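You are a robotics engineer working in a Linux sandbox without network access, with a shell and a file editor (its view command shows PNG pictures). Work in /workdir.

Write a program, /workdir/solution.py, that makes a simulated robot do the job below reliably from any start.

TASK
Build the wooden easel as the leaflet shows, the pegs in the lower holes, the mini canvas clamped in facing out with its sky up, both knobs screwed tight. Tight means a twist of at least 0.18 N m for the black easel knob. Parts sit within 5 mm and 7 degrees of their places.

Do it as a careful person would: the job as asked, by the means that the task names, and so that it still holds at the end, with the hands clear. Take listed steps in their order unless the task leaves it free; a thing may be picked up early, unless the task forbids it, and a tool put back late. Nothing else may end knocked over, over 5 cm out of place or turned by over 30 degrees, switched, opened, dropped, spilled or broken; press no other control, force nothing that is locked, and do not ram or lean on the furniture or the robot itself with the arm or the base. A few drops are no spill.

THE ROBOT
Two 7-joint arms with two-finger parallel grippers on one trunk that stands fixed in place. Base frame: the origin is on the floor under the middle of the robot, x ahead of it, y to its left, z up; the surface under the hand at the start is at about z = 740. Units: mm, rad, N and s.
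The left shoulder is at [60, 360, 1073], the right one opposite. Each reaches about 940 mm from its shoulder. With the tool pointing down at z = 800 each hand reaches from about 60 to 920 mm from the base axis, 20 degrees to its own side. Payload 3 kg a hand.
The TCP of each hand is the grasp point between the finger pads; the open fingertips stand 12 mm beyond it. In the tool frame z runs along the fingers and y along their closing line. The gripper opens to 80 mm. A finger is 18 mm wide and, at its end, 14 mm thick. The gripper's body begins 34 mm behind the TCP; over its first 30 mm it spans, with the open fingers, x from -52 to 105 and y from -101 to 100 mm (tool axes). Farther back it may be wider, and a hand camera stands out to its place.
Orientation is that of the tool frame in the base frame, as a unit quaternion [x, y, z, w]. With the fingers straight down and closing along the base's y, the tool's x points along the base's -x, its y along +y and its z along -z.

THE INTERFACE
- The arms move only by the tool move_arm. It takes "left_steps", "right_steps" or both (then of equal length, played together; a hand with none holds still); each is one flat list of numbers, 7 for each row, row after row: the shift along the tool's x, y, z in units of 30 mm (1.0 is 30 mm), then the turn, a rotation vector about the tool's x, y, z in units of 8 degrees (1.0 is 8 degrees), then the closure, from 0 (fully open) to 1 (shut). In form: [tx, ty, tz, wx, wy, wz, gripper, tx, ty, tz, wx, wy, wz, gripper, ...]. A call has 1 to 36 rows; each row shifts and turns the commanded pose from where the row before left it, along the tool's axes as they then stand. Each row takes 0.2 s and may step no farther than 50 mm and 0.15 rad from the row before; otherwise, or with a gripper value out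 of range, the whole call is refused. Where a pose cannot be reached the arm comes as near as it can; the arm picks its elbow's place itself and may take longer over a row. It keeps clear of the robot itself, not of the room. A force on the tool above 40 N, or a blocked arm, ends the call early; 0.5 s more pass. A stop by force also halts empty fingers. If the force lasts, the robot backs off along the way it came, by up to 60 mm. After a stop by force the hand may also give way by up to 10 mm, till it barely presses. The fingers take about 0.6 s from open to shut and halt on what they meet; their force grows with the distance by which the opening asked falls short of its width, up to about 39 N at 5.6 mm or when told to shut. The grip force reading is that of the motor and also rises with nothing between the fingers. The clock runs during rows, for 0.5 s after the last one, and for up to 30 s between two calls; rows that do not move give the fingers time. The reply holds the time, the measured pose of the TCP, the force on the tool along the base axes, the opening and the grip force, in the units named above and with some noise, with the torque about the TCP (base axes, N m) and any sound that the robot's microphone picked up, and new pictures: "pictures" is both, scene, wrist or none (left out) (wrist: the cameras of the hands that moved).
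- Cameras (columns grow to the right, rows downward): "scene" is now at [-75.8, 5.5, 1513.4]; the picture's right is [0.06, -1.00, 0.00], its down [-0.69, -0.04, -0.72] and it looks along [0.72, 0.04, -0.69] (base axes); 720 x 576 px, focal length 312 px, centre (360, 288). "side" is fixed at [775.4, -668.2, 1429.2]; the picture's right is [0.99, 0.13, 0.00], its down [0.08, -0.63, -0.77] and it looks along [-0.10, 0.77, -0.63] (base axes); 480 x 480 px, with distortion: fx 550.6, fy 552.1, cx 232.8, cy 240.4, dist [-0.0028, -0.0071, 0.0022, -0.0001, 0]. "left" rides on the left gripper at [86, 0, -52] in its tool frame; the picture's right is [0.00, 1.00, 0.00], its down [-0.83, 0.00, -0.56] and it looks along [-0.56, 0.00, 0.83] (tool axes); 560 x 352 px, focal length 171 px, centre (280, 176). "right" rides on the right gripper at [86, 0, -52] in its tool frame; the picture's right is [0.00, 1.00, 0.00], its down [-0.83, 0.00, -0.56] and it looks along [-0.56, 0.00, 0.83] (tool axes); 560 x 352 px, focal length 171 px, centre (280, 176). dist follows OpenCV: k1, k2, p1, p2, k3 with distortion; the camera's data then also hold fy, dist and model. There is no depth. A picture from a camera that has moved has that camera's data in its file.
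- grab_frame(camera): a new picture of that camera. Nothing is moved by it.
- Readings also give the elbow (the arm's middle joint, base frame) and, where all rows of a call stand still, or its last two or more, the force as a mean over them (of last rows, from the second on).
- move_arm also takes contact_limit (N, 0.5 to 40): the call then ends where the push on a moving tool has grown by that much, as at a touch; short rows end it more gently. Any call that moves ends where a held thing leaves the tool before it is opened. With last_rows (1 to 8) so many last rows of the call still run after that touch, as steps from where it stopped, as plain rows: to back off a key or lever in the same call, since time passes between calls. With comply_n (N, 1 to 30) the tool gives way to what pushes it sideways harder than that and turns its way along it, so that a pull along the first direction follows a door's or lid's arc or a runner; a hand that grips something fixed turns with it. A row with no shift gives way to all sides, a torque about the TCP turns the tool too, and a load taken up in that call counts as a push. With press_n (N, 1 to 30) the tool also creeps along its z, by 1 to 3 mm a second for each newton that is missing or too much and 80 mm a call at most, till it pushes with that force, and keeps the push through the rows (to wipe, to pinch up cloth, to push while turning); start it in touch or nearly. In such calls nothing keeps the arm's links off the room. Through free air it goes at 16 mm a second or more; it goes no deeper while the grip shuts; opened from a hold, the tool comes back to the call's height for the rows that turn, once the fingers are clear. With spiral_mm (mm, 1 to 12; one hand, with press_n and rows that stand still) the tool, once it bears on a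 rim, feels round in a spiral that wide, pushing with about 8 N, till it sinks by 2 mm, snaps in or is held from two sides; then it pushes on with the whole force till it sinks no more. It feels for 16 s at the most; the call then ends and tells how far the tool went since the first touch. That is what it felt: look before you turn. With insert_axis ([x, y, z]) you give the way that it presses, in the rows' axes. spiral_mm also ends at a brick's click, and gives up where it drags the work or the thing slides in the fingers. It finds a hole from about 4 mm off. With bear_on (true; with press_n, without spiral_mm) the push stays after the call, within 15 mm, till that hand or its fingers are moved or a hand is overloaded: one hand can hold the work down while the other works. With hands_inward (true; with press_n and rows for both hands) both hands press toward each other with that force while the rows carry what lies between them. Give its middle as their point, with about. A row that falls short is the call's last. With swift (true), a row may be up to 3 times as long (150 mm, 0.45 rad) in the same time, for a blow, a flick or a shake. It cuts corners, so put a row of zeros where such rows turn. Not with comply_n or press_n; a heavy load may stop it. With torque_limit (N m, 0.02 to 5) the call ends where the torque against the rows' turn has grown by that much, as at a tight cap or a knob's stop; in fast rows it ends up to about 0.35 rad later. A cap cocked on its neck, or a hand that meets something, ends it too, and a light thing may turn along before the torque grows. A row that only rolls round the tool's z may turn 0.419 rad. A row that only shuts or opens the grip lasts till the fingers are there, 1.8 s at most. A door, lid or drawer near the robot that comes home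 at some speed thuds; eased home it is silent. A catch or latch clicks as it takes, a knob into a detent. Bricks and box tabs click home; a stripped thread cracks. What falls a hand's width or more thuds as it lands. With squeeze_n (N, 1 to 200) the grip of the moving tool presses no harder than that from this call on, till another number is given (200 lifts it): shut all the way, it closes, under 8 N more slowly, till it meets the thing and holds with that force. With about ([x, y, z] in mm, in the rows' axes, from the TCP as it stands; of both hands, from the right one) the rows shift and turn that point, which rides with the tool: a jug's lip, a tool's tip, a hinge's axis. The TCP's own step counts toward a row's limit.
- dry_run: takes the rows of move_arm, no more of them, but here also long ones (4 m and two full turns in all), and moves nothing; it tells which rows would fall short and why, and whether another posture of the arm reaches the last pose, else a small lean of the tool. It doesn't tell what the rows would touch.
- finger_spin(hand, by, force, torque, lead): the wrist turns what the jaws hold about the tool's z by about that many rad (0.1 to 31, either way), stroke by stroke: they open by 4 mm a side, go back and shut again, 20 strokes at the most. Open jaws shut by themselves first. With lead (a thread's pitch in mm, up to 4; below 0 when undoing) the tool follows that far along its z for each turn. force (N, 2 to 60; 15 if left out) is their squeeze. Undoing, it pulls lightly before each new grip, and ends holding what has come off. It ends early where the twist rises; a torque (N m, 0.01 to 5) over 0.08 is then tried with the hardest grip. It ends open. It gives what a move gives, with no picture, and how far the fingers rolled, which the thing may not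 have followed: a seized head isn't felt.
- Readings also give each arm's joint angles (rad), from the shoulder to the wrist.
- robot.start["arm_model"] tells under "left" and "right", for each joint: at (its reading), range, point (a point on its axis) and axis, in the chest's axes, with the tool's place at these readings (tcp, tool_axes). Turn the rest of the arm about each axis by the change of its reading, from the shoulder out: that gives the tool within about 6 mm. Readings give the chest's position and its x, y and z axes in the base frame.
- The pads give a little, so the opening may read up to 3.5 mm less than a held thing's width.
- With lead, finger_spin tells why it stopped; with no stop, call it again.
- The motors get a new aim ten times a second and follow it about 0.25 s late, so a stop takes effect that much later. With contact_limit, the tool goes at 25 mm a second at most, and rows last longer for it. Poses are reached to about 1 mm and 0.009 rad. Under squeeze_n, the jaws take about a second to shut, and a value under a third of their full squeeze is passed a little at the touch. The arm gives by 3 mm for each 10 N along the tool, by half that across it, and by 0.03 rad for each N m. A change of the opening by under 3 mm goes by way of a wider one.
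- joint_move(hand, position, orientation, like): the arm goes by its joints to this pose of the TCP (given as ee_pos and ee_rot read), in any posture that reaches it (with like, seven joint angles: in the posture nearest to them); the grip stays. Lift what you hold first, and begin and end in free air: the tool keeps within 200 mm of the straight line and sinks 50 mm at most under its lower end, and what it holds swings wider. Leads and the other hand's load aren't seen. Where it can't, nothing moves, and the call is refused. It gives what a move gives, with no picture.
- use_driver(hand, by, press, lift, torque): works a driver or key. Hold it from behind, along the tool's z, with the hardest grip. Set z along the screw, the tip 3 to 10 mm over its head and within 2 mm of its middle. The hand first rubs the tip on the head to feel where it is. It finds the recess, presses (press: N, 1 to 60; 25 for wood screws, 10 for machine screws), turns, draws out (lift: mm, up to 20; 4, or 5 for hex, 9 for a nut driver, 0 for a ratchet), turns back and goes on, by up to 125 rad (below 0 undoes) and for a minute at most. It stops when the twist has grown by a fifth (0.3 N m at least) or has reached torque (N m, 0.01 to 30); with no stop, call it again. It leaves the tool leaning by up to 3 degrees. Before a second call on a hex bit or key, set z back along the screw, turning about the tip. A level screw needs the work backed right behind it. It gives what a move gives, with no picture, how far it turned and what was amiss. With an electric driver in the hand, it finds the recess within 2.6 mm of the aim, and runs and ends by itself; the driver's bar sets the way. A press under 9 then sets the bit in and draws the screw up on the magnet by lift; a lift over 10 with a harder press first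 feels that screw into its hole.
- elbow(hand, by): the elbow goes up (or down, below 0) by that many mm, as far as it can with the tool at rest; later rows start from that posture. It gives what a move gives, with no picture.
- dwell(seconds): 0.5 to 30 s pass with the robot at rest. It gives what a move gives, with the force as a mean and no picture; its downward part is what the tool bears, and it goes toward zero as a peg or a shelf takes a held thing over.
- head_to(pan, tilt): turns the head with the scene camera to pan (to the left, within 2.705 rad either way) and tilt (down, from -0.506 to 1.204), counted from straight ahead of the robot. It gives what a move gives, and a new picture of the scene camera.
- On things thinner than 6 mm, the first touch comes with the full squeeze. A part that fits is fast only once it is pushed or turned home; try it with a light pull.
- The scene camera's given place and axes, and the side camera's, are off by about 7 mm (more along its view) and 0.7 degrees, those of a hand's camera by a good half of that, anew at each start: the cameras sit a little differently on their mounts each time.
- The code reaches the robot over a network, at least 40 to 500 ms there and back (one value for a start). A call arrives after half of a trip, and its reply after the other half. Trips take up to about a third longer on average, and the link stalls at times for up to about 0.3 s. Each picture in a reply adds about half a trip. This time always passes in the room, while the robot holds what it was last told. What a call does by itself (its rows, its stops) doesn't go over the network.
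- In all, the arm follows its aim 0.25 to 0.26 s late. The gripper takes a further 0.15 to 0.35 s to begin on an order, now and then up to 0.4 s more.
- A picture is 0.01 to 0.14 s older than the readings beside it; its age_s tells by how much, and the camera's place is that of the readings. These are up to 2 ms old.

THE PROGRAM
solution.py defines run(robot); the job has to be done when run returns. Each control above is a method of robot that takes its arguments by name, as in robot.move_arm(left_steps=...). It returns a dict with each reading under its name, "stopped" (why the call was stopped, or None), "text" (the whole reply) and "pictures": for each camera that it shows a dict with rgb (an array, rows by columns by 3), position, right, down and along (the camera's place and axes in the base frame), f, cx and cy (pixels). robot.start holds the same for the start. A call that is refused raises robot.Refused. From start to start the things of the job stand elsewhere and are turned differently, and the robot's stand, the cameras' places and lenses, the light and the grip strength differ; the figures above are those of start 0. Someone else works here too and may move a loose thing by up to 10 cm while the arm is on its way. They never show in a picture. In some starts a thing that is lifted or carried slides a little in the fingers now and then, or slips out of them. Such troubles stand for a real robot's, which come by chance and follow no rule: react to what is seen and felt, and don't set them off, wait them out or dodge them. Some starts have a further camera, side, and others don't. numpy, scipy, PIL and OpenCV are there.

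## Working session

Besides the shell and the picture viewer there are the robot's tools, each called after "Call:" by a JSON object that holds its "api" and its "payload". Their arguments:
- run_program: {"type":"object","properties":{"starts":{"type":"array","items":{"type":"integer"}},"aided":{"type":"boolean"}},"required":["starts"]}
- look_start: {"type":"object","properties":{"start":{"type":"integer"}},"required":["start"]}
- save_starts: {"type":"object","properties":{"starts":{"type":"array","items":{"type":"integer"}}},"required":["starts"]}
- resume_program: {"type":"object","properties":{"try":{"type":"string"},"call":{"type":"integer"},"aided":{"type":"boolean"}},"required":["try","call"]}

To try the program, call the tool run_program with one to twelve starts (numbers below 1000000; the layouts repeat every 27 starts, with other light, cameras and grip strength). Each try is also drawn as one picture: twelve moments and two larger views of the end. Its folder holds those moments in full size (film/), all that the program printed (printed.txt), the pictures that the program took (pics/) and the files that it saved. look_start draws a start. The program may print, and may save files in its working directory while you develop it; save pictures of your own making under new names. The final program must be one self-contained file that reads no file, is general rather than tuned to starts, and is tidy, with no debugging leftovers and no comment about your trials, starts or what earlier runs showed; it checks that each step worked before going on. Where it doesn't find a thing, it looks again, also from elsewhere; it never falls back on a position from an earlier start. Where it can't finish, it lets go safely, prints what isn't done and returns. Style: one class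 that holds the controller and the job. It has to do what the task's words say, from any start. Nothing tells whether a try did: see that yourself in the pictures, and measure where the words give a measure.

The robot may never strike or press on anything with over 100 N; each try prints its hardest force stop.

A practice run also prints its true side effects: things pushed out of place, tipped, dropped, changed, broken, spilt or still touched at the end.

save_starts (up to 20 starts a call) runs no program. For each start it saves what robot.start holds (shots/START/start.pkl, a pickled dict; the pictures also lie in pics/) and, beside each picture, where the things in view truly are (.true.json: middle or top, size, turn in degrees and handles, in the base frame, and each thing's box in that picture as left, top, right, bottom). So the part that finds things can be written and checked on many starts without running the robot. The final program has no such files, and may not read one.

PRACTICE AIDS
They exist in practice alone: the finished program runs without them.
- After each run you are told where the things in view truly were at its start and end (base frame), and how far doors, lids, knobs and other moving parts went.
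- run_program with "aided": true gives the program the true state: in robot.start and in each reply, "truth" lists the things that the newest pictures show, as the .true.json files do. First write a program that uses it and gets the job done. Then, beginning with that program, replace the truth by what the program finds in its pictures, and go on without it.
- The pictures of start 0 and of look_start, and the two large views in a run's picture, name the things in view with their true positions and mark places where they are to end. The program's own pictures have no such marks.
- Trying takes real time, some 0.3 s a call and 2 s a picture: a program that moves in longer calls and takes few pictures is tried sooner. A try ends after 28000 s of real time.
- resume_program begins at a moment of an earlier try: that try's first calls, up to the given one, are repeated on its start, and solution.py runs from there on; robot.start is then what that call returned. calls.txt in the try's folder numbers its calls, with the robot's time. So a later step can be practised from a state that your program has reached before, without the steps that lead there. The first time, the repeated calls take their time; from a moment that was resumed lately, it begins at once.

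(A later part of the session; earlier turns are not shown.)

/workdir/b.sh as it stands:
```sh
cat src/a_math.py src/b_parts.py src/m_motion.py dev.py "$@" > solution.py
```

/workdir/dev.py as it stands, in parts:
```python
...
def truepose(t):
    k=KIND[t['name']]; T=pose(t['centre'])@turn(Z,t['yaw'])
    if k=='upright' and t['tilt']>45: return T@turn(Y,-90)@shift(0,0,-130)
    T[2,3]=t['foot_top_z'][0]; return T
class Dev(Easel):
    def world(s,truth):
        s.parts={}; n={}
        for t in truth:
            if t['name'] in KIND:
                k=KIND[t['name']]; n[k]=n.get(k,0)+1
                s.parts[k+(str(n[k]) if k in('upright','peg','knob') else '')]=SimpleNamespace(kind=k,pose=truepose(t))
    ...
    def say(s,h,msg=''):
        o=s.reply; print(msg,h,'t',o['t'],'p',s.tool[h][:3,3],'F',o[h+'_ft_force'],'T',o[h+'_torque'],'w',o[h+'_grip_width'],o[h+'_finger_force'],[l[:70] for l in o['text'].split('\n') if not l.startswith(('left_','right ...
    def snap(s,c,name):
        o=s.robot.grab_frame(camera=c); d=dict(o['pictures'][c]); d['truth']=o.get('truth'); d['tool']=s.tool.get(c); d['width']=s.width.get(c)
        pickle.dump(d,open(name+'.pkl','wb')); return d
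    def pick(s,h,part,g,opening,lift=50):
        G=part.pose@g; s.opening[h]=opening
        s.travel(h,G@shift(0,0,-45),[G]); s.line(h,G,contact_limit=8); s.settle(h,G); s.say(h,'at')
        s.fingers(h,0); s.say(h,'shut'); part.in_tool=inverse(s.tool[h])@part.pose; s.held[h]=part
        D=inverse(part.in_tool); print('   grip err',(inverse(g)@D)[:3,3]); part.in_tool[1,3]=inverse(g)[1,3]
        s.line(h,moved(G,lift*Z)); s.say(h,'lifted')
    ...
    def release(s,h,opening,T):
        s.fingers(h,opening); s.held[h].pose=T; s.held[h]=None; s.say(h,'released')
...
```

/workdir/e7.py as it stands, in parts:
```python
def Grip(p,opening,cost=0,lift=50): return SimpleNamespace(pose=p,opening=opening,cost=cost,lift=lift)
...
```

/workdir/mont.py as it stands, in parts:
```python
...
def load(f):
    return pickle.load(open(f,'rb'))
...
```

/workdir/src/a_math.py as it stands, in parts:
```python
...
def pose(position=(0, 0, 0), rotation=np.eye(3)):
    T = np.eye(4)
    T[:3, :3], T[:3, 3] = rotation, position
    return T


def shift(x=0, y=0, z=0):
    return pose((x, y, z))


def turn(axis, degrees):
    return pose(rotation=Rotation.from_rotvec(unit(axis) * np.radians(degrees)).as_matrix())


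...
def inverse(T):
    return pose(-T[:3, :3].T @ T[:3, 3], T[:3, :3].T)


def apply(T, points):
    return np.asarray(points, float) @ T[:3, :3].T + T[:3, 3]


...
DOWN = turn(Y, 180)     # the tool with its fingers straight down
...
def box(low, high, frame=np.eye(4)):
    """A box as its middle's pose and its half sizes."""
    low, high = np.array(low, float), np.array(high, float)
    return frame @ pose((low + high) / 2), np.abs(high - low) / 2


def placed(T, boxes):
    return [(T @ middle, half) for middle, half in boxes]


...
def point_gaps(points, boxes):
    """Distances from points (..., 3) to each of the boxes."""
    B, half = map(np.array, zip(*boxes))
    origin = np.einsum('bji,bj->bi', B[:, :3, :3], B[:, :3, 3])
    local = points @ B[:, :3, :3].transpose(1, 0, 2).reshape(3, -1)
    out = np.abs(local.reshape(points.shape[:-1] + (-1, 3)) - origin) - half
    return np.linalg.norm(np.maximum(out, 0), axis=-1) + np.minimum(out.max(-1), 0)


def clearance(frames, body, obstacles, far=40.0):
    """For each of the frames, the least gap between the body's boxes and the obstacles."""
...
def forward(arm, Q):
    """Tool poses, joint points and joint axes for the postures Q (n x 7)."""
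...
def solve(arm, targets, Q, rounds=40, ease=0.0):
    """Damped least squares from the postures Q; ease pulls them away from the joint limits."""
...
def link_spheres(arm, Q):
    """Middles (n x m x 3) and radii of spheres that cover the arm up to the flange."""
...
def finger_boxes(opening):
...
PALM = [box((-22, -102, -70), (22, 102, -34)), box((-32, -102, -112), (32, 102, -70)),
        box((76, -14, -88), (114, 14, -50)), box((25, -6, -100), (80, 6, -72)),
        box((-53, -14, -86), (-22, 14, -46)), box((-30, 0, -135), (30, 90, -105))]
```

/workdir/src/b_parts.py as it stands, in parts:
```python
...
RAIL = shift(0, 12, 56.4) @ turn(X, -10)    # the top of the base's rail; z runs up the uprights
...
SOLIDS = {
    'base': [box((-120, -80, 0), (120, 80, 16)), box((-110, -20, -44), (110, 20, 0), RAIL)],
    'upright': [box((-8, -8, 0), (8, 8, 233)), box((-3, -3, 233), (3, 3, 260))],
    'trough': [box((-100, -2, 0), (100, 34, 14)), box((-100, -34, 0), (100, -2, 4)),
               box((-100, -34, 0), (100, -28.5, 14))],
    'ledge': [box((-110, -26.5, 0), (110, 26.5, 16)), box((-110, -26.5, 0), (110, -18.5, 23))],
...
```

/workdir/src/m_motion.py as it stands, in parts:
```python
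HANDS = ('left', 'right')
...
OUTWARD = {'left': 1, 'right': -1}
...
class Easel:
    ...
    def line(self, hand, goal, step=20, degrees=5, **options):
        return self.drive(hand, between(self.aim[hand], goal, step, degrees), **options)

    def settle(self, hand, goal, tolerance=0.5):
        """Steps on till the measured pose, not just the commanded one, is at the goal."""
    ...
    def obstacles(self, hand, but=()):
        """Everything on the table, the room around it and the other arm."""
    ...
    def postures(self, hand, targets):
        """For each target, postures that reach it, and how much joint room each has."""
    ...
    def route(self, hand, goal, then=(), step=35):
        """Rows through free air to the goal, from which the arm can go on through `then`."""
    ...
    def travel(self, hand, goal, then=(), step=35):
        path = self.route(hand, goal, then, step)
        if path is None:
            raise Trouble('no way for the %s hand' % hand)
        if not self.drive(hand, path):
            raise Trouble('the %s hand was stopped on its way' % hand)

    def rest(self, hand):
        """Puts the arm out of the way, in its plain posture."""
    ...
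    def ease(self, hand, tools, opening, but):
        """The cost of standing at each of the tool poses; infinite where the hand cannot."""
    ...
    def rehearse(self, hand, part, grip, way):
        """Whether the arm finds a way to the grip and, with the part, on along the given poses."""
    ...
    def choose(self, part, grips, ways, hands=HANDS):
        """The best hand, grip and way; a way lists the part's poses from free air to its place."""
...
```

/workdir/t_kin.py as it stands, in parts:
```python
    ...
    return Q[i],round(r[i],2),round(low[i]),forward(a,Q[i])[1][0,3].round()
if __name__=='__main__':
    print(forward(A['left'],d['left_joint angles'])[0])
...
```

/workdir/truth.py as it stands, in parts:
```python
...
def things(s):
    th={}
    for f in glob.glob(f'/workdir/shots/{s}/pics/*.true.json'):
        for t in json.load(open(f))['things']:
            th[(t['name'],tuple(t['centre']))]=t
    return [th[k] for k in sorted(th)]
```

Call:
{"api": "resume_program", "payload": {"try": "019_start0", "call": 119, "aided": true}}

```text
start 0: the program crashed; ended at 261 s after 3 calls; force stops 0; side effects: none; picture: runs/020_start0/film.png
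truly, at the start (base frame, mm): easel base middle [800.0, 64.0, 770.0], turned -90.0 degrees; easel upright middle [559.0, 66.0, 748.0], turned 87.0 degrees; ledge peg middle [731.0, -98.0, 764.0], turned -132.0 degrees; easel upright middle [676.0, 37.0, 748.0], turned 91.0 degrees; ledge peg middle [798.0, -120.0, 764.0], turned -162.0 degrees; brush trough middle [586.0, 340.0, 747.0], turned -89.0 degrees; canvas ledge middle [671.0, 336.0, 751.0], turned -90.0 degrees; dark canvas clamp middle [750.0, 328.0, 751.0], turned 83.0 degrees; crown rail middle [908.0, 277.0, 746.0], turned -53.0 degrees; mini canvas middle [755.0, -250.0, 815.0], turned -110.0 degrees; black easel knob middle [612.0, -234.0, 782.0], turned -64.0 degrees; black easel knob middle [633.0, -277.0, 782.0], turned -64.0 degrees; fittings block middle [604.0, -216.0, 760.0], turned -64.0 degrees; slotted canvas block middle [755.0, -250.0, 757.0], turned -110.0 degrees; black canvas cradle middle [632.0, -467.0, 748.0], turned -90.0 degrees; black canvas cradle middle [632.0, -537.0, 748.0], turned -90.0 degrees
truly, at the end (base frame, mm): easel base middle [609.0, 9.0, 770.0], turned -90.0 degrees; easel upright middle [639.0, 69.0, 895.0], turned -90.0 degrees; ledge peg middle [731.0, -98.0, 764.0], turned -132.0 degrees; easel upright middle [639.0, -51.0, 895.0], turned -90.0 degrees; ledge peg middle [798.0, -120.0, 764.0], turned -162.0 degrees; brush trough middle [607.0, 9.0, 806.0], turned -90.0 degrees; canvas ledge middle [671.0, 336.0, 751.0], turned -90.0 degrees; dark canvas clamp middle [750.0, 328.0, 751.0], turned 83.0 degrees; crown rail middle [873.0, 280.0, 746.0], turned -53.0 degrees; mini canvas middle [755.0, -250.0, 815.0], turned -110.0 degrees; black easel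 knob middle [612.0, -234.0, 782.0], turned -64.0 degrees; black easel knob middle [633.0, -277.0, 782.0], turned -64.0 degrees; black canvas cradle middle [632.0, -467.0, 748.0], turned -90.0 degrees; black canvas cradle middle [632.0, -537.0, 748.0], turned -90.0 degrees; fittings block middle [604.0, -216.0, 760.0], turned -64.0 degrees; long molding middle [595.0, -693.0, 757.0], turned -90.0 degrees
['base', 'upright1', 'peg1', 'upright2', 'peg2', 'trough', 'ledge', 'clamp', 'crown', 'canvas', 'knob1', 'knob2', 'block']
Traceback (most recent call last):
  File "solution.py", line 542, in run
    h,g,way=s.choose(p,grips,ways,['right']); S=way[-1]; print(g.cost,(S@g.pose)[:3,:3].T)
    ^^^^^^^
TypeError: cannot unpack non-iterable NoneType object
```

```bash
cd /workdir && cat truth.py; cat > t_ch.py <<'EOF'
import sys,glob,time
exec(''.join(open(f).read() for f in('src/a_math.py','src/b_parts.py','src/m_motion.py','dev.py','e7.py')))
d,h,goal,then=pickle.load(open(sorted(glob.glob('runs/*/stuck.pkl'))[-1],'rb'))
s=Dev.__new__(Dev); s.__dict__.update(d); P=s.parts; R=P['base'].pose@RAIL
print({k:v.pose[:3,3] for k,v in P.items()})
p=P['peg-60']; x=-60
keys=[(a,t) for a in range(0,360,30) for t in(0,-20,20,-40,40)]
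grips=[Grip(turn(Z,a)@shift(0,0,42)@DOWN@turn(Y,t),26,abs(t),40) for a,t in keys]
S=R@shift(x,20,32)@turn(X,90)
ways=[[S@turn(Z,a)@shift(0,0,50),S@turn(Z,a)] for a in range(0,360,30)]
t=time.time(); c=s.ease(h,[p.pose@g.pose for g in grips],26,[p]); print(time.time()-t); print(c.reshape(12,5))
print(clearance([p.pose@g.pose for g in grips],PALM+finger_boxes(26),s.obstacles(h,[p])).reshape(12,5))
for e in (0,-1): print(np.array([s.ease(h,[w[e]@g.pose for w in ways],26,[p]) for g in grips[:5]]))
EOF
python t_ch.py
```

```text
import json,glob
def things(s):
    th={}
    for f in glob.glob(f'/workdir/shots/{s}/pics/*.true.json'):
        for t in json.load(open(f))['things']:
            th[(t['name'],tuple(t['centre']))]=t
    return [th[k] for k in sorted(th)]
{'base': array([609.,   9., 740.]), 'trough': array([605.24,   9.  , 799.18]), 'ledge': array([671., 336., 740.]), 'clamp': array([750., 328., 740.]), 'canvas': array([ 755., -250.,  752.]), 'block': array([ 604., -216.,  740.]), 'stand': array([ 755., -250.,  740.]), 'upright1': array([615.79,  69.  , 766.86]), 'upright2': array([615.79, -51.  , 766.86]), 'peg-60': array([731., -98., 740.]), 'peg60': array([ 798., -120.,  740.])}
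0.1096808910369873
[[  inf   inf   inf   inf   inf]
 [  inf   inf   inf   inf   inf]
 [  inf   inf   inf   inf   inf]
 [  inf   inf   inf   inf   inf]
 [  inf   inf   inf   inf   inf]
 [  inf 45.57   inf   inf   inf]
 [  inf   inf   inf   inf   inf]
 [  inf   inf   inf   inf   inf]
 [  inf   inf   inf   inf   inf]
 [  inf   inf   inf   inf   inf]
 [  inf   inf   inf   inf   inf]
 [  inf   inf   inf   inf   inf]]
[[  1.58  -8.78 -31.72 -19.87 -36.37]
 [-21.7  -19.62 -21.7  -24.57 -13.1 ]
 [ -9.07 -28.55  -0.5  -28.55  11.19]
 [  6.69  -2.75 -15.82 -30.87 -16.09]
 [-29.79 -23.73  -9.72 -24.1  -31.07]
 [ 16.6    5.08  16.6  -33.17 -12.53]
 [  1.58 -31.72  19.12 -36.37  -3.54]
 [-21.7  -21.7  -19.62 -13.1  -24.57]
 [ -9.07  -0.5  -28.55  11.19 -28.55]
 [  6.69 -15.82  -2.75 -16.09 -35.85]
 [ 14.12   9.26   1.08 -16.21 -18.1 ]
 [-16.57 -21.1    5.08 -37.77 -23.05]]
[[ 0.    0.    0.     inf 47.36  0.    0.    0.    0.    0.    0.    0.  ]
 [ 9.42   inf   inf   inf   inf   inf 18.11  9.42  0.    0.    0.    9.42]
 [ 9.42  9.42  0.    0.    0.    9.42  9.42   inf  9.42  0.    9.42   inf]
 [  inf   inf   inf   inf   inf   inf   inf   inf  9.28  0.    9.28 11.91]
 [  inf   inf  9.28  0.    9.28 11.91   inf   inf   inf 36.67   inf   inf]]
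[[  inf   inf   inf   inf   inf   inf   inf   inf   inf 20.     inf   inf]
 [  inf   inf   inf   inf   inf   inf   inf   inf   inf 20.     inf   inf]
 [  inf   inf   inf 20.     inf   inf   inf   inf   inf   inf   inf   inf]
 [  inf   inf   inf   inf   inf   inf   inf   inf   inf   inf   inf   inf]
 [  inf   inf   inf 26.43   inf   inf   inf   inf   inf   inf   inf   inf]]
```

```bash
cd /workdir && cat >> t_ch.py <<'EOF'
g=grips[26]; way=[w for w in ways if np.isfinite(s.ease(h,[w[-1]@g.pose],26,[p])[0])]; print(len(way))
at=p.pose@g.pose; print(at)
Q,room=s.postures(h,[at,at@shift(0,0,-45),way[0][0]@g.pose]); print(room,Q[0][room[0]>0],Q[2][room[2]>0])
s.opening[h]=26
print(s.route(h,at@shift(0,0,-45),[at]) is None)
print(s.rehearse(h,p,g,way[0]))
for n in('peg60',):
  p=P[n]; print(s.ease(h,[p.pose@g.pose for g in grips],26,[p]).reshape(12,5))
EOF
python t_ch.py | tail -42
```

```text
 [ -9.07  -0.5  -28.55  11.19 -28.55]
 [  6.69 -15.82  -2.75 -16.09 -35.85]
 [ 14.12   9.26   1.08 -16.21 -18.1 ]
 [-16.57 -21.1    5.08 -37.77 -23.05]]
[[ 0.    0.    0.     inf 47.36  0.    0.    0.    0.    0.    0.    0.  ]
 [ 9.42   inf   inf   inf   inf   inf 18.11  9.42  0.    0.    0.    9.42]
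 [ 9.42  9.42  0.    0.    0.    9.42  9.42   inf  9.42  0.    9.42   inf]
 [  inf   inf   inf   inf   inf   inf   inf   inf  9.28  0.    9.28 11.91]
 [  inf   inf  9.28  0.    9.28 11.91   inf   inf   inf 36.67   inf   inf]]
[[  inf   inf   inf   inf   inf   inf   inf   inf   inf 20.     inf   inf]
 [  inf   inf   inf   inf   inf   inf   inf   inf   inf 20.     inf   inf]
 [  inf   inf   inf 20.     inf   inf   inf   inf   inf   inf   inf   inf]
 [  inf   inf   inf   inf   inf   inf   inf   inf   inf   inf   inf   inf]
 [  inf   inf   inf 26.43   inf   inf   inf   inf   inf   inf   inf   inf]]
1
[[  0.81  -0.5   -0.3  731.  ]
 [ -0.47  -0.87   0.17 -98.  ]
 [ -0.34   0.    -0.94 782.  ]
 [  0.     0.     0.     1.  ]]
[[-0.22 -0.13  0.18 -0.42 -0.27 -1.   -0.49 -0.49 -1.  ]
 [ 0.55  0.55  0.53  0.55  0.55 -1.    0.52  0.52 -1.  ]
 [ 0.94  0.95  0.97  0.8   1.03 -1.    0.42 -1.    0.16]] [[-0.11  1.24  0.74  1.07 -0.47  1.26 -2.13]] [[ 0.86  0.59 -0.04  1.99 -1.92  0.73 -0.6 ]
 [ 0.9   0.59 -0.08  1.99 -1.91  0.71 -0.59]
 [ 0.97  0.6  -0.16  1.99 -1.89  0.67 -0.58]
 [ 1.63  0.89 -0.94  1.95 -1.62  0.23 -0.45]
 [ 1.18  0.64 -0.4   1.98 -1.83  0.57 -0.54]
 [ 1.89  1.28 -1.05  2.13  0.41 -0.15 -2.05]
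 [ 1.73  1.29 -0.94  1.57  2.65 -0.31  1.91]]
False
False
[[inf inf inf inf inf]
 [inf inf inf inf inf]
 [inf inf inf inf inf]
 [inf inf inf inf inf]
 [inf inf inf inf inf]
 [inf inf inf inf inf]
 [inf inf inf inf inf]
 [inf inf inf inf inf]
 [inf inf inf inf inf]
 [inf inf inf inf inf]
 [inf inf inf inf inf]
 [inf inf inf inf inf]]
```

```bash
cd /workdir && cat > t_peg.py <<'EOF'
import sys,glob,time
from truth import things
exec(''.join(open(f).read() for f in('src/a_math.py','src/b_parts.py','src/m_motion.py','dev.py','e7.py')))
for L in range(27):
    st=pickle.load(open(f'shots/{L}/start.pkl','rb'))
    s=Dev(SimpleNamespace(start=st)); s.world(things(L)); P=s.parts
    s.room=[box((960,-300,740),(1100,260,1050))]
    for h in HANDS:
        s.tool[h]=s.aim[h]=shift(430,430*OUTWARD[h],1070)@DOWN; s.joints[h]=solve(s.arm[h],s.tool[h],[0,0,0,2.2,0,1,0])[0][0]
    keys=[(a,t) for t in(0,-15,15,-30,30,-45,45) for a in range(0,360,15) ]
    out=[]
    for n in('peg1','peg2'):
        if n not in P: out.append('missing'); continue
        p=P[n]; p.pose[:3,:3]=np.eye(3); o='%s'%p.pose[:2,3]
        for h in HANDS:
            c=s.ease(h,[p.pose@turn(Z,a)@shift(0,0,42)@DOWN@turn(Y,t) for a,t in keys],26,[p]).reshape(7,-1)
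            o+=' %s:'%h[0]+' '.join('%3.0f'%v if v<999 else '  -' for v in c.min(1))
        out.append(o)
    print(L,' | '.join(out))
EOF
python t_peg.py
```

```text
0 [731. -98.] l:  -   0   0   0   0   -   0 r:  0   0   0   0   0   -   0 | [ 798. -120.] l:  -   -   -  64  64   -  49 r: 15   0   0   0   0   -  25Traceback (most recent call last):
  File "/workdir/t_peg.py", line 16, in <module>
    c=s.ease(h,[p.pose@turn(Z,a)@shift(0,0,42)@DOWN@turn(Y,t) for a,t in keys],26,[p]).reshape(7,-1)
      ~~~~~~^^^^^^^^^^^^^^^^^^^^^^^^^^^^^^^^^^^^^^^^^^^^^^^^^^^^^^^^^^^^^^^^^^^^^^^^^^
  File "<string>", line 447, in ease
  File "<string>", line 355, in postures
  File "<string>", line 342, in link_gaps
  File "<string>", line 109, in point_gaps
ValueError: cannot reshape array of size 0 into shape (0,17,newaxis,3)
```

```bash
cd /workdir && sed -i 's/local.reshape(points.shape\[:-1\] + (-1, 3))/local.reshape(points.shape[:-1] + origin.shape)/' src/a_math.py && sed -i "s/print(L,' | '.join(out))/print('%2d '%L+' | '.join(out))/; s/o='%s'%p.pose\[:2,3\]/o='%4d %4d'%tuple(p.pose[:2,3])/" t_peg.py && time python t_peg.py
```

```text
 0  731  -98 l:  -   0   0   0   0   -   0 r:  0   0   0   0   0   -   0 |  798 -120 l:  -   -   -  64  64   -  49 r: 15   0   0   0   0   -  25
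 1  691 -288 l:  -   -   -   -   -   -   - r:  0   0   0   0   0   -   0 |  850 -177 l:  -   -   -   -   -   -   - r:  -   -   -   -   -   -   -
 2  669 -202 l:  -   0   0   0   0   -   0 r:  0   0   0   0   0   -   0 |  836 -141 l:  -   -   -   -   -   -   - r:  -  35   3  23  35   -   -
 3  548 -209 l:  0   0   0   0   0   0   0 r:  0   0   0   0   0   0   0 |  650 -184 l:  -   0   0   0   0   -   0 r:  0   0   0   0   0   -   0
 4  745 -166 l:  -   -   -  10  22   -   0 r:  0   0   0   0   0   -   0 |  904  -90 l:  -   -   -   -   -   -   - r:  -   -   -   -   -   -  10
 5  533  -88 l:  0   0   0   0   0   0   0 r:  0   0   0   0   0   0   0 |  584 -152 l:  0   0   0   0   0  11   0 r:  0   0   0   0   0  11   0
 6  720 -134 l:  -   0   0   0   0   -   0 r:  0   0   0   0   0   -   0 |  773 -164 l:  -   -   -   -   -   -  62 r:  0   0   0   0   0   -  15
 7  680 -268 l:  -   -   -   -   -   -  26 r:  0   0   -   0  32   -  20 |  940 -242 l:  -   -   -   -   -   -   - r:  -   -   -   -   -   -   -
 8  632 -422 l:  -   -   -   -   -   -   - r:  0   0   0   0   0   -   0 |  782 -196 l:  -   -   -   -   -   -   - r:  -  16   3   0  21   -  26
 9  542 -306 l:  -   0   0   0   0   0   0 r:  0   0   0   0   0   0   0 |  898  -75 l:  -   -   -   -   -   -   - r:  -   -   -   -   -   -  44
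10  608 -251 l:  -   0   0   0   0   -   0 r:  0   0   0   0   0   -   0 |  680 -175 l:  -   0  15   0   0   -   0 r:  0   0   0   0   0   -   0
11  649 -367 l:  -   -   -   -   -   -   - r:  0   0   0   0   0   -   0 |  774 -192 l:  -   -   -   -   -   -   - r:  -  30  17  65  25   -  34
12  556 -461 l:  -   -   -   -   -   -   - r:  0   0   0   0   0   0   0 |  734 -423 l:  -   -   -   -   -   -   - r:  0   0   0   0   0   -   0
13  707 -208 l:  -   -   -   0   0   -   0 r:  0   0   0   0   0   -   0 |  900 -312 l:  -   -   -   -   -   -   - r:  -   -  17   -   -   -   -
14  665 -316 l:  -   -   -   -   -   -   - r:  0   0   0   6   0   -  20 |  902 -288 l:  -   -   -   -   -   -   - r:  -   -   -   -   -   -   -
15  588 -162 l:  0   0   0   0   0   0   0 r:  0   0   0   0   0   7   0 |  748 -217 l:  -   -   -   -   -   -   - r:  0   0  20  18   0   -   0
16  632 -410 l:  -   -   -   -   -   -   - r:  0   0   0   0   0   -   0 |  686 -342 l:  -   -   -   -   -   -   - r:  0   0   5  10   6   -   -
17  699  -56 l:  0   0   0   0   0   -   0 r:  0   0   0   0   0   -   0 |  769 -220 l:  -   -   -   -   -   -   - r:  0   0   0   0   0   -   0
18  678 -269 l:  -   -   -  71  51   -  35 r:  0   0   0   0   0   -   0 |  761 -189 l:  -   -   -   -   -   -  41 r:  0   0   0   0   0   -   0
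19  586 -205 l:  0   0   0   0   0   0   0 r:  0   0   0   0   0  18   0 |  822 -189 l:  -   -   -   -   -   -   - r:  0   -  20   -   -   -   -
20  743 -139 l:  -  27  28   5   5   -   0 r:  0   0   0   5   5   -   0 |  853 -159 l:  -   -   -   -   -   -   - r:  -  21   0   -   -   -  67
21  591 -173 l:  0   0   0   0   0   1   0 r:  0   0   0   0   0  12   0 |  650 -396 l:  -   -   -   -   -   -   - r:  0   0   0   0   0   -   0
22  665  -91 l:  0   0   0   0   0   -   0 r:  0   0   0   0   0   -   0 |  898   83 l:  -   -   -   -   -   -   2 r:  -   -   -   -   -   -   -
23  640 -189 l: 22   0   0   0   0   -   0 r:  0   0   0   0   0   -   0 |  806 -431 l:  -   -   -   -   -   -   - r:  0   0   0   0   0   -   0
24  624 -175 l:  0   0   0   0   0   -   0 r:  0   0   0   0   0   -   0 |  665 -295 l:  -   -   -   -   -   -   - r:  0   0   0   0   0   -  12
25  698 -228 l:  -   -   -   0   0   -   0 r:  0   0   0   0   0   -   0 |  740 -373 l:  -   -   -   -   -   -   - r:  0   0   0   0   0   -   0
26  527   21 l:  0   0   0   0   0   0   0 r:  0   0   0   0   0   0   0 |  880  -46 l:  -   -   -   -   -   -   - r:  -   -   -   -   -   -  39
real	0m37.042s
user	0m35.577s
sys	0m1.421s
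```

```bash
cd /workdir && cat > plotlay.py <<'EOF'
import sys
from truth import things
exec(''.join(open(f).read() for f in('src/a_math.py','src/b_parts.py','src/m_motion.py','dev.py')))
COL=dict(base=(90,170,220),upright=(60,120,200),trough=(160,140,20),ledge=(40,140,230),clamp=(30,50,110),crown=(80,150,150),peg=(0,0,255),knob=(0,0,0),canvas=(200,60,200),block=(140,200,220),stand=(120,200,120))
def draw(parts,title,k=0.45,extra=()):
    im=np.full((int(620*k),int(1300*k),3),255,np.uint8)
    px=lambda p:np.c_[(750-p[:,1])*k,(1060-p[:,0])*k].astype(np.int32)
    cv2.polylines(im,[px(np.array([[510,750],[510,-550]]))],False,(0,0,0))
    for h in(1,-1): cv2.circle(im,tuple(int(v) for v in px(np.array([[60,360*h]]))[0]),int(800*k),(200,200,200))
    def bx(M,h,c):
        pts=apply(M,np.array(list(itertools.product((1,-1),repeat=3)))*h); cv2.polylines(im,[cv2.convexHull(px(pts))],True,c,1)
    for p in parts.values():
        for M,h in placed(p.pose,SOLIDS[p.kind]): bx(M,h,COL[p.kind])
    for M,h in extra: bx(M,h,(128,128,128))
    cv2.putText(im,title,(4,14),0,0.5,(0,0,0)); cv2.rectangle(im,(0,0),im.shape[1::-1],(0,0,0)); return im
if __name__=='__main__':
    ims=[]
    for L in map(int,sys.argv[1:]):
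        s=Dev.__new__(Dev); s.world(things(L)); ims.append(draw(s.parts,str(L)))
    while len(ims)%3: ims.append(ims[0]*0)
    cv2.imwrite('v/lay.png',np.vstack([np.hstack(ims[i:i+3]) for i in range(0,len(ims),3)]))
EOF
python plotlay.py 1 7 14 13 19 20 9 22 26 4 2 11
```

```text
(no output)
```

View /workdir/v/lay.png

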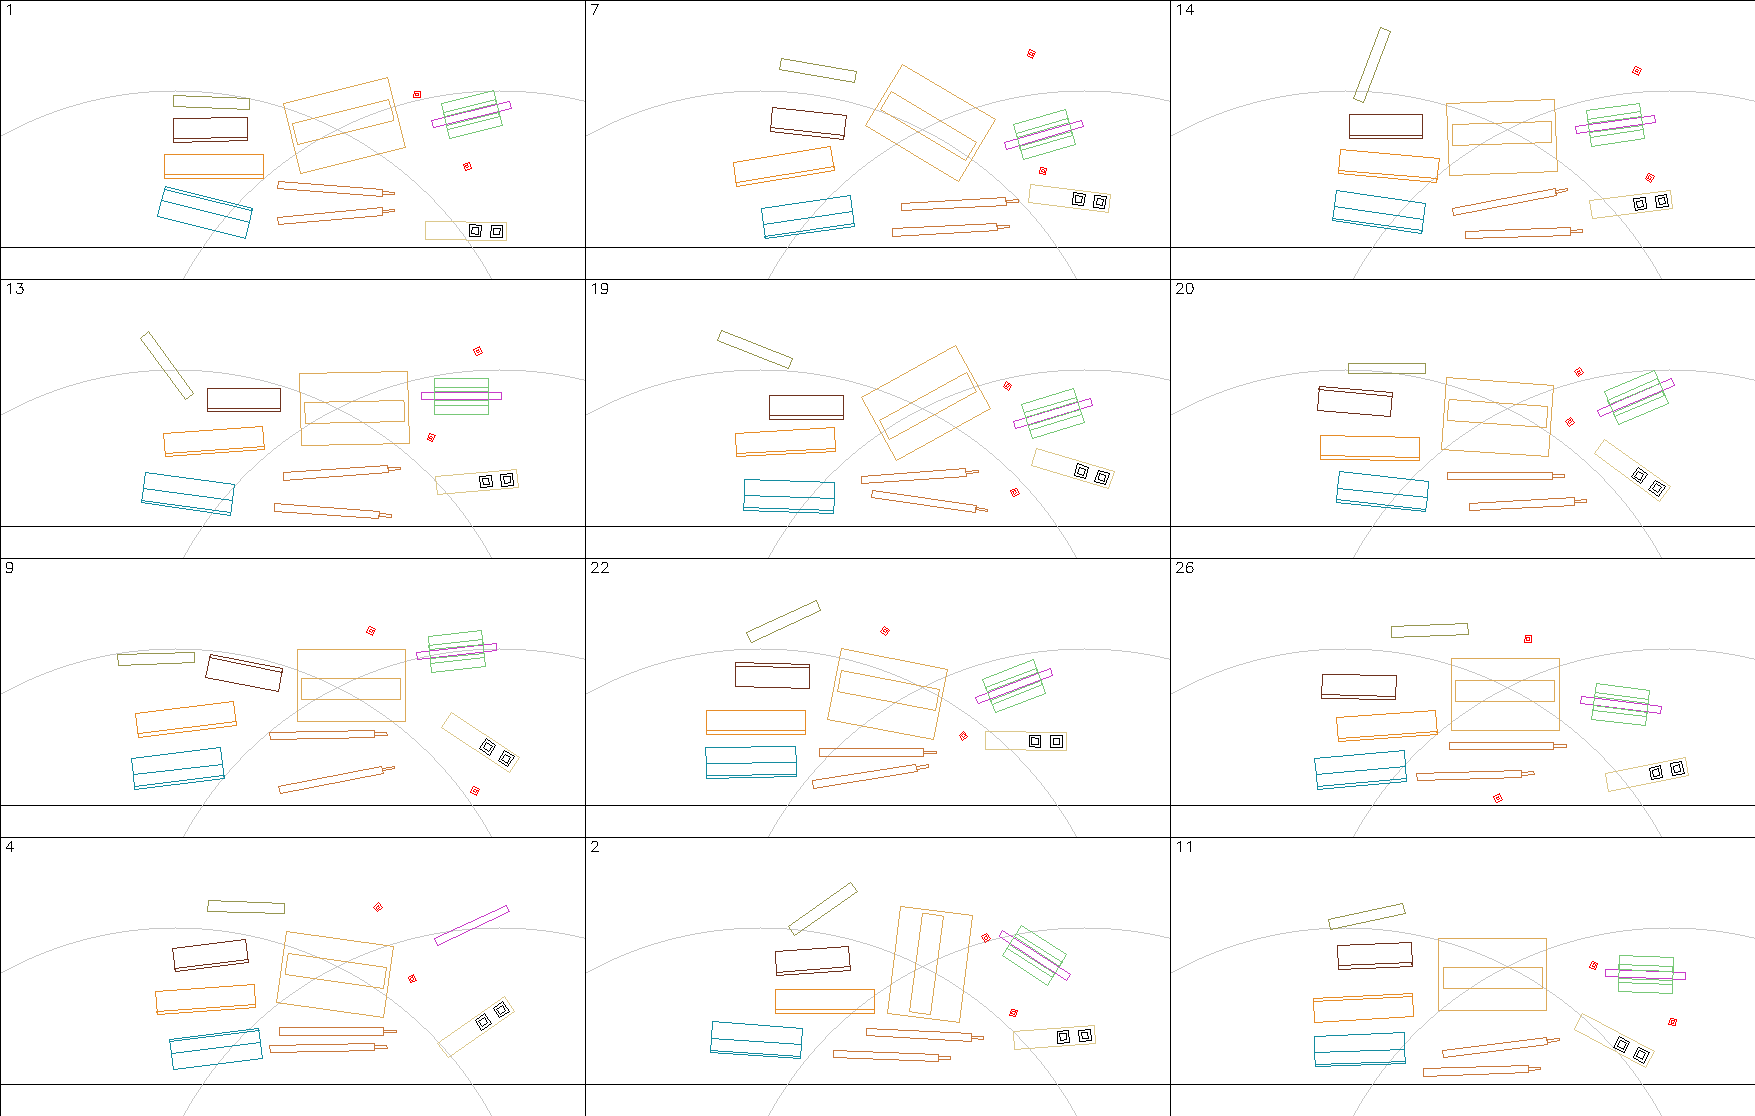

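```bash
cd /workdir && cat > t_link.py <<'EOF'
exec(''.join(open(f).read() for f in('src/a_math.py','src/b_parts.py','src/m_motion.py','dev.py')))
st=pickle.load(open('shots/0/start.pkl','rb')); s=Dev(SimpleNamespace(start=st))
ims=[]
for cam,k in(('scene',1.5),('side',1.8)):
    p=st['pictures'][cam]; im=cv2.resize(p['rgb'][...,::-1],None,fx=k,fy=k)
    for h in HANDS:
        m,r=link_spheres(s.arm[h],s.joints[h])
        if cam=='scene': print(h,forward(s.arm[h],s.joints[h])[2][0,5],forward(s.arm[h],s.joints[h])[1][0,5], s.arm[h].low,s.arm[h].high)
        for c,rr in zip(m[0][4:],r[4:]):
            d=c-np.array(p['position']); x,y,z=d@np.array(p['right']),d@np.array(p['down']),d@np.array(p['along'])
            if z>50: cv2.circle(im,(int(k*(p['cx']+p['f']*x/z)),int(k*(p['cy']+p['f']*y/z))),int(k*p['f']*rr/z),(0,255,0),1)
    ims.append(im[:520])
cv2.imwrite('v/link.png',np.hstack(ims))
EOF
python t_link.py
```

```text
left [0.07 1.   0.  ] [ 454.11  327.46 1293.95] [-2.86 -1.73 -2.86  0.1  -2.86 -0.58 -3.65] [2.86 1.73 2.86 3.04 2.86 3.12 2.08]
right [-0.27  0.96 -0.  ] [ 557.78 -226.18 1234.11] [-2.86 -1.73 -2.86  0.1  -2.86 -0.58 -3.65] [2.86 1.73 2.86 3.04 2.86 3.12 2.08]
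```

View /workdir/v/link.png

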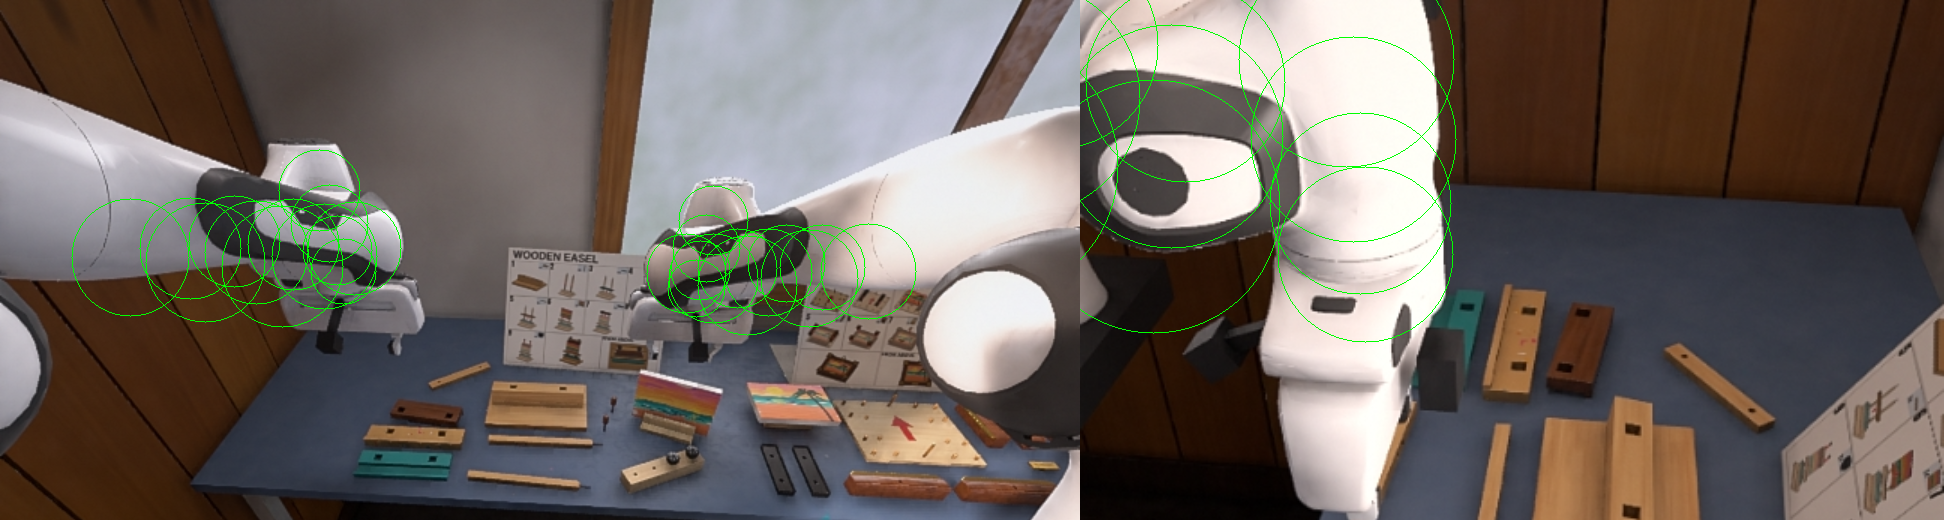

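```bash
cd /workdir && cat e5.py; sed -n 55,66p runs/012_start0/calls.txt
```

```text
def run(robot):
    s=Dev(robot); s.world(s.tr('scene')+s.tr('left')); P=s.parts; h='left'
    for k in list(P):
        if k[:-1] in('upright','peg','knob') or k=='crown': del P[k]
    P['upright1']=SimpleNamespace(kind='upright',pose=pose((679,601,748))@turn(Y,-90)@shift(0,0,-130))
    P['upright2']=SimpleNamespace(kind='upright',pose=pose((680,539,748))@turn(Y,-90)@shift(0,0,-130))
    b=P['base']; B=b.pose; say=s.say; s.say=lambda *a:None
    def base(cam='left'):
        b.pose=truepose([t for t in s.tr(cam) if t['name']=='easel base'][0]); return b.pose
    for n,x in(('upright2',60),('upright1',-60)):
        u=P[n]; g=shift(0,0,112)@turn(Y,-90)@shift(0,0,-8)@turn(Z,180)@turn(Y,28)
        s.pick(h,u,g,30)
        S=b.pose@RAIL@shift(x,0,0)@turn(Z,180)
        G=s.at(h,S@shift(0,0,20)); s.travel(h,G,[s.at(h,S@shift(0,0,-30))],step=25)
        def cornered(p,a): return S@pose(p)@turn((-1,1,0),a)@shift(-8,-8,0)
        corner=lambda:apply(inverse(S)@s.tool[h]@u.in_tool,(8,8,0)); A=12
        s.line(h,s.at(h,cornered((4.5,4.5,3),A)))
        s.line(h,s.at(h,cornered((4.5,4.5,-4),A)),step=2,contact_limit=2); a=corner()
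        s.line(h,s.at(h,cornered((10,10,a[2]-0.5),A)),step=2)
        s.line(h,s.at(h,cornered((10,10,-6),A)),step=2,contact_limit=3); b2=corner()
        s.line(h,s.at(h,cornered((b2[0],b2[1],b2[2]-1.5),0)),step=3,degrees=2); c=corner()
        s.line(h,s.at(h,cornered((8.3,8.3,-36),0)),step=3,contact_limit=12); d=corner(); print(n,a,b2,c,d); say(h)
        s.release(h,30,S@shift(0,0,-30)); s.line(h,s.aim[h]@shift(0,0,-60)); base()
    print('MARK uprights'); s.tr('left',['upright','base'])
    R=b.pose@RAIL
    for n,x in(('upright2',60),('upright1',-60)): P[n].pose=R@shift(x,0,-30)
    u=P['trough']; g=shift(0,-31.2,17.5)@DOWN
    g=min((g,g@turn(Z,180)),key=lambda g:(u.pose@g)[1,0]); s.pick(h,u,g,17)
    S=R@shift(0,-16,0); G=s.at(h,S@shift(0,0,250)); s.travel(h,G,[s.at(h,S)],step=25); s.snap(h,'trough_above')
    for z in (215,190,150,100,50,-3):
        s.line(h,s.at(h,S@shift(0,0,z)),step=5,contact_limit=6); say(h,str((inverse(S)@s.tool[h]@u.in_tool)[:3,3]))
    s.snap(h,'trough_in'); s.release(h,17,S); s.line(h,s.aim[h]@shift(0,0,-250),step=25); s.tr('left',['trough','base'])
55 121.3 s move_arm
56 122.4 s move_arm
57 124.4 s move_arm
58 125.7 s move_arm
59 127.8 s move_arm
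60 129.8 s move_arm
61 131.3 s move_arm
62 132.8 s move_arm
63 133.2 s grab_frame
64 138.1 s move_arm
65 140.9 s move_arm
66 142.0 s move_arm
```

```bash
cd /workdir && cat > e8.py <<'EOF'
def Grip(p,opening,cost=0,lift=50): return SimpleNamespace(pose=p,opening=opening,cost=cost,lift=lift)
def peg_grips(): return [Grip(turn(Z,a)@shift(0,0,42)@DOWN@turn(Y,t),26,abs(t),40) for a in range(0,360,15) for t in(0,-15,15,-30,30,45)]
def run(robot):
    s=Dev(robot); tr=s.tr('scene')+s.tr('right')+s.tr('left')
    tr=list({(t['name'],tuple(t['centre'])):t for t in tr}.values()); s.world(tr); P=s.parts
    P['upright1']=SimpleNamespace(kind='upright',pose=pose((679,601,748))@turn(Y,-90)@shift(0,0,-130))
    P['upright2']=SimpleNamespace(kind='upright',pose=pose((680,539,748))@turn(Y,-90)@shift(0,0,-130))
    b=P['base']; B=b.pose; say=s.say; s.say=lambda *a:None
    s.rest('left'); print(list(P))
    for n,at,t in(('peg1',(550,-330),0),('peg2',(550,-400),30)):
        p=P[n]; p.pose[:3,:3]=np.eye(3)
        ways=[[pose((*at,800))@turn(Z,a),pose((*at,740))@turn(Z,a)] for a in range(0,360,30)]
        h,g,way=s.choose(p,[g for g in peg_grips() if g.cost>=t],ways,['right']); S=way[-1]
        s.pick(h,p,g.pose,26,40); s.travel(h,s.at(h,way[0]),[s.at(h,S)],step=25)
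        s.line(h,s.at(h,S@shift(0,0,5))); s.settle(h,s.at(h,S@shift(0,0,5))); s.line(h,s.at(h,S@shift(0,0,-3)),step=1,contact_limit=1.5); say(h,str((s.tool[h]@p.in_tool)[:3,3]))
        s.release(h,26,S); s.line(h,s.aim[h]@shift(0,0,-50)); s.tr('right',['peg'])
    s.rest('right'); h='left'
    def base(cam='left'):
        b.pose=truepose([t for t in s.tr(cam) if t['name']=='easel base'][0]); return b.pose
    for n,x in(('upright2',60),('upright1',-60)):
        u=P[n]; g=shift(0,0,112)@turn(Y,-90)@shift(0,0,-8)@turn(Z,180)@turn(Y,28)
        s.pick(h,u,g,30)
        S=b.pose@RAIL@shift(x,0,0)@turn(Z,180)
        G=s.at(h,S@shift(0,0,20)); s.travel(h,G,[s.at(h,S@shift(0,0,-30))],step=25)
        def cornered(p,a): return S@pose(p)@turn((-1,1,0),a)@shift(-8,-8,0)
        corner=lambda:apply(inverse(S)@s.tool[h]@u.in_tool,(8,8,0)); A=12
        s.line(h,s.at(h,cornered((4.5,4.5,3),A)))
        s.line(h,s.at(h,cornered((4.5,4.5,-4),A)),step=2,contact_limit=2); a=corner()
        s.line(h,s.at(h,cornered((10,10,a[2]-0.5),A)),step=2)
        s.line(h,s.at(h,cornered((10,10,-6),A)),step=2,contact_limit=3); b2=corner()
        s.line(h,s.at(h,cornered((b2[0],b2[1],b2[2]-1.5),0)),step=3,degrees=2); c=corner()
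        s.line(h,s.at(h,cornered((8.3,8.3,-36),0)),step=3,contact_limit=12); d=corner(); print(n,a,b2,c,d)
        s.release(h,30,S@shift(0,0,-30)); s.line(h,s.aim[h]@shift(0,0,-60)); base()
    R=b.pose@RAIL
    for n,x in(('upright2',60),('upright1',-60)): P[n].pose=R@shift(x,0,-30)
    u=P['trough']; g=shift(0,-31.2,17.5)@DOWN
    g=min((g,g@turn(Z,180)),key=lambda g:-(u.pose@g)[1,0]); s.pick(h,u,g,17)
    S=R@shift(0,-16,0); G=s.at(h,S@shift(0,0,250)); s.travel(h,G,[s.at(h,S)],step=25)
    s.line(h,s.at(h,S@shift(0,0,-3)),step=5,contact_limit=6); say(h,str((inverse(S)@s.tool[h]@u.in_tool)[:3,3]))
    s.release(h,17,S); s.line(h,s.aim[h]@shift(0,0,-250),step=25); s.tr('left',['trough','base'])
    s.rest('left')
EOF
sh b.sh e8.py
```

```text
(no output)
```

Call:
{"api": "resume_program", "payload": {"try": "012_start0", "call": 63, "aided": true}}

```text
start 0: the program ran to its end; ended at 341 s after 88 calls; force stops 0; side effects: none; picture: runs/021_start0/film.png
truly, at the start (base frame, mm): easel base middle [800.0, 64.0, 770.0], turned -90.0 degrees; easel upright middle [559.0, 66.0, 748.0], turned 87.0 degrees; ledge peg middle [731.0, -98.0, 764.0], turned -132.0 degrees; easel upright middle [676.0, 37.0, 748.0], turned 91.0 degrees; ledge peg middle [798.0, -120.0, 764.0], turned -162.0 degrees; brush trough middle [586.0, 340.0, 747.0], turned -89.0 degrees; canvas ledge middle [671.0, 336.0, 751.0], turned -90.0 degrees; dark canvas clamp middle [750.0, 328.0, 751.0], turned 83.0 degrees; crown rail middle [908.0, 277.0, 746.0], turned -53.0 degrees; mini canvas middle [755.0, -250.0, 815.0], turned -110.0 degrees; black easel knob middle [612.0, -234.0, 782.0], turned -64.0 degrees; black easel knob middle [633.0, -277.0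, 782.0], turned -64.0 degrees; fittings block middle [604.0, -216.0, 760.0], turned -64.0 degrees; slotted canvas block middle [755.0, -250.0, 757.0], turned -110.0 degrees; black canvas cradle middle [632.0, -467.0, 748.0], turned -90.0 degrees; black canvas cradle middle [632.0, -537.0, 748.0], turned -90.0 degrees
truly, at the end (base frame, mm): easel base middle [609.0, 9.0, 770.0], turned -90.0 degrees; easel upright middle [639.0, 69.0, 895.0], turned -90.0 degrees; ledge peg middle [550.0, -331.0, 764.0], turned -134.0 degrees; easel upright middle [639.0, -51.0, 895.0], turned -90.0 degrees; ledge peg middle [550.0, -400.0, 764.0], turned -162.0 degrees; brush trough middle [606.0, 9.0, 806.0], turned -90.0 degrees; canvas ledge middle [671.0, 336.0, 751.0], turned -90.0 degrees; dark canvas clamp middle [750.0, 328.0, 751.0], turned 83.0 degrees; crown rail middle [873.0, 280.0, 746.0], turned -53.0 degrees; mini canvas middle [755.0, -250.0, 815.0], turned -110.0 degrees; black easel knob middle [612.0, -234.0, 782.0], turned -64.0 degrees; black easel knob middle [633.0, -277.0, 782.0], turned -64.0 degrees; black canvas cradle middle [632.0, -467.0, 748.0], turned -90.0 degrees; black canvas cradle middle [632.0, -537.0, 748.0], turned -90.0 degrees; fittings block middle [604.0, -216.0, 760.0], turned -64.0 degrees; long molding middle [595.0, -693.0, 757.0], turned -90.0 degrees
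['base', 'upright1', 'peg1', 'upright2', 'peg2', 'trough', 'ledge', 'clamp', 'crown', 'canvas', 'knob1', 'knob2', 'block', 'stand']
   grip err [ 0.15  0.17 -0.  ]
[ 550.36 -330.18  740.1 ] right t 169.9 p [ 550.5 -330.3  782.1] F [0.0, -0.1, -0.3] T [0.0, 0.02, 0.0] w 13.0 39.1 ['stopped in row 7 (right hand): the force on the tool changed by as muc']
   TRUTH ledge peg [550.0, -331.0, 764.0] -134.0 0 [740.0, 788.0]
   TRUTH ledge peg [798.0, -120.0, 764.0] -162.0 0 [740.0, 788.0]
   grip err [ 0.31 -0.02  0.18]
[ 550.2 -400.   739.8] right t 202.3 p [ 550.1 -400.6  781.8] F [-0.8, 0.7, 0.3] T [-0.02, -0.01, 0.01] w 12.9 38.9 ['stopped in row 7 (right hand): the force on the tool changed by as muc']
   TRUTH ledge peg [550.0, -331.0, 764.0] -134.0 0 [740.0, 788.0]
   TRUTH ledge peg [550.0, -400.0, 764.0] -162.0 0 [740.0, 788.0]
   grip err [-0.37 -0.3   0.48]
upright2 [ 4.    5.29 -1.77] [ 9.91  8.19 -5.1 ] [10.16  8.7  -6.45] [  8.9    7.53 -29.43]
   grip err [-0.49 -0.1   0.08]
upright1 [ 4.98  4.79 -1.58] [ 9.22  9.1  -1.55] [ 9.38  9.43 -2.67] [  9.03   8.72 -29.42]
   grip err [-0.36 -0.01 -0.1 ]
[-0.84 -0.74  0.05] left t 329.4 p [576.9   9.3 822. ] F [0.4, -0.1, -1.3] T [0.08, -0.02, 0.11] w 5.3 39.2 ['stopped in row 15 (left hand): the force on the tool changed by as muc']
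   TRUTH easel base [609.0, 9.0, 770.0] -90.0 0 [740.0, 800.0]
   TRUTH brush trough [606.0, 9.0, 806.0] -90.0 9 [794.0, 818.0]
```

```bash
cd /workdir; tail -3 runs/021_start0/calls.txt; cat > e9.py <<'EOF'
def Grip(p,opening,cost=0,lift=50): return SimpleNamespace(pose=p,opening=opening,cost=cost,lift=lift)
def peg_grips(): return [Grip(turn(Z,a)@shift(0,0,42)@DOWN@turn(Y,t),26,abs(t),40) for a in range(0,360,15) for t in(0,-15,15,-30,30,45)]
def setup(robot,done):
    s=Dev(robot); tr=s.tr('scene')+s.tr('right')+s.tr('left')
    tr=list({(t['name'],tuple(t['centre'])):t for t in tr}.values()); s.world(tr); P=s.parts
    R=P['base'].pose@RAIL
    P['upright1']=SimpleNamespace(kind='upright',pose=R@shift(60,0,-30)); P['upright2']=SimpleNamespace(kind='upright',pose=R@shift(-60,0,-30))
    P['trough']=SimpleNamespace(kind='trough',pose=R@shift(0,-16,0))
    for k,T in done.items(): P[k]=SimpleNamespace(kind=k.rstrip('12'),pose=R@T)
    return s,P,R
EOF
cp e9.py e_common.py; cat > e9.py <<'EOF'
def run(robot):
    s,P,R=setup(robot,{}); say=s.say
    P['peg1']=SimpleNamespace(kind='peg',pose=pose((550.3,-330.6,740))); P['peg2']=SimpleNamespace(kind='peg',pose=pose((550.1,-400.3,740)))
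    p=P['peg1']; x=60
    S=R@shift(x,20,32)@turn(X,90)
    ways=[[S@turn(Z,a)@shift(0,0,50),S@turn(Z,a)] for a in range(0,360,15)]
    h,g,way=s.choose(p,peg_grips(),ways,['right']); S=way[-1]; print(g.cost,(inverse(R)@S@g.pose)[:3,:3].T)
    s.say=lambda *a:None
    s.pick(h,p,g.pose,26,40)
    s.travel(h,s.at(h,way[0]),[s.at(h,S)],step=25)
    G=s.at(h,S@shift(0,0,40)); s.line(h,G); s.settle(h,G); s.snap(h,'peg40'); print('MARK')
    H=R@shift(x,-8,32)
    tip=lambda:(inverse(H)@s.tool[h]@p.in_tool)[:3,3]
    def at(dx,dz,d): return s.at(h,pose(apply(H,(dx,d,dz)),S[:3,:3]))
    for dx,dz in [(0,0),(.5,0),(1,0),(1.5,0),(2,0),(-.5,0),(-1,0),(-1.5,0),(-2,0),(0,.5),(0,1),(0,1.5),(0,2),(0,-.5),(0,-1),(0,-1.5),(0,-2)]:
        s.line(h,at(dx,dz,-3)); s.settle(h,at(dx,dz,-3),0.25); a=tip()
        s.line(h,s.aim[h]@shift(0,0,8),step=1,contact_limit=2); print(dx,dz,a,tip(),s.force[h])
        s.line(h,s.aim[h]@shift(0,0,-tip()[1]-3),step=3)
    s.tr('right',['base','peg'])
EOF
sh b.sh e_common.py e9.py
```

```text
149 334.6 s grab_frame
150 338.9 s move_arm
151 341.2 s joint_move
```

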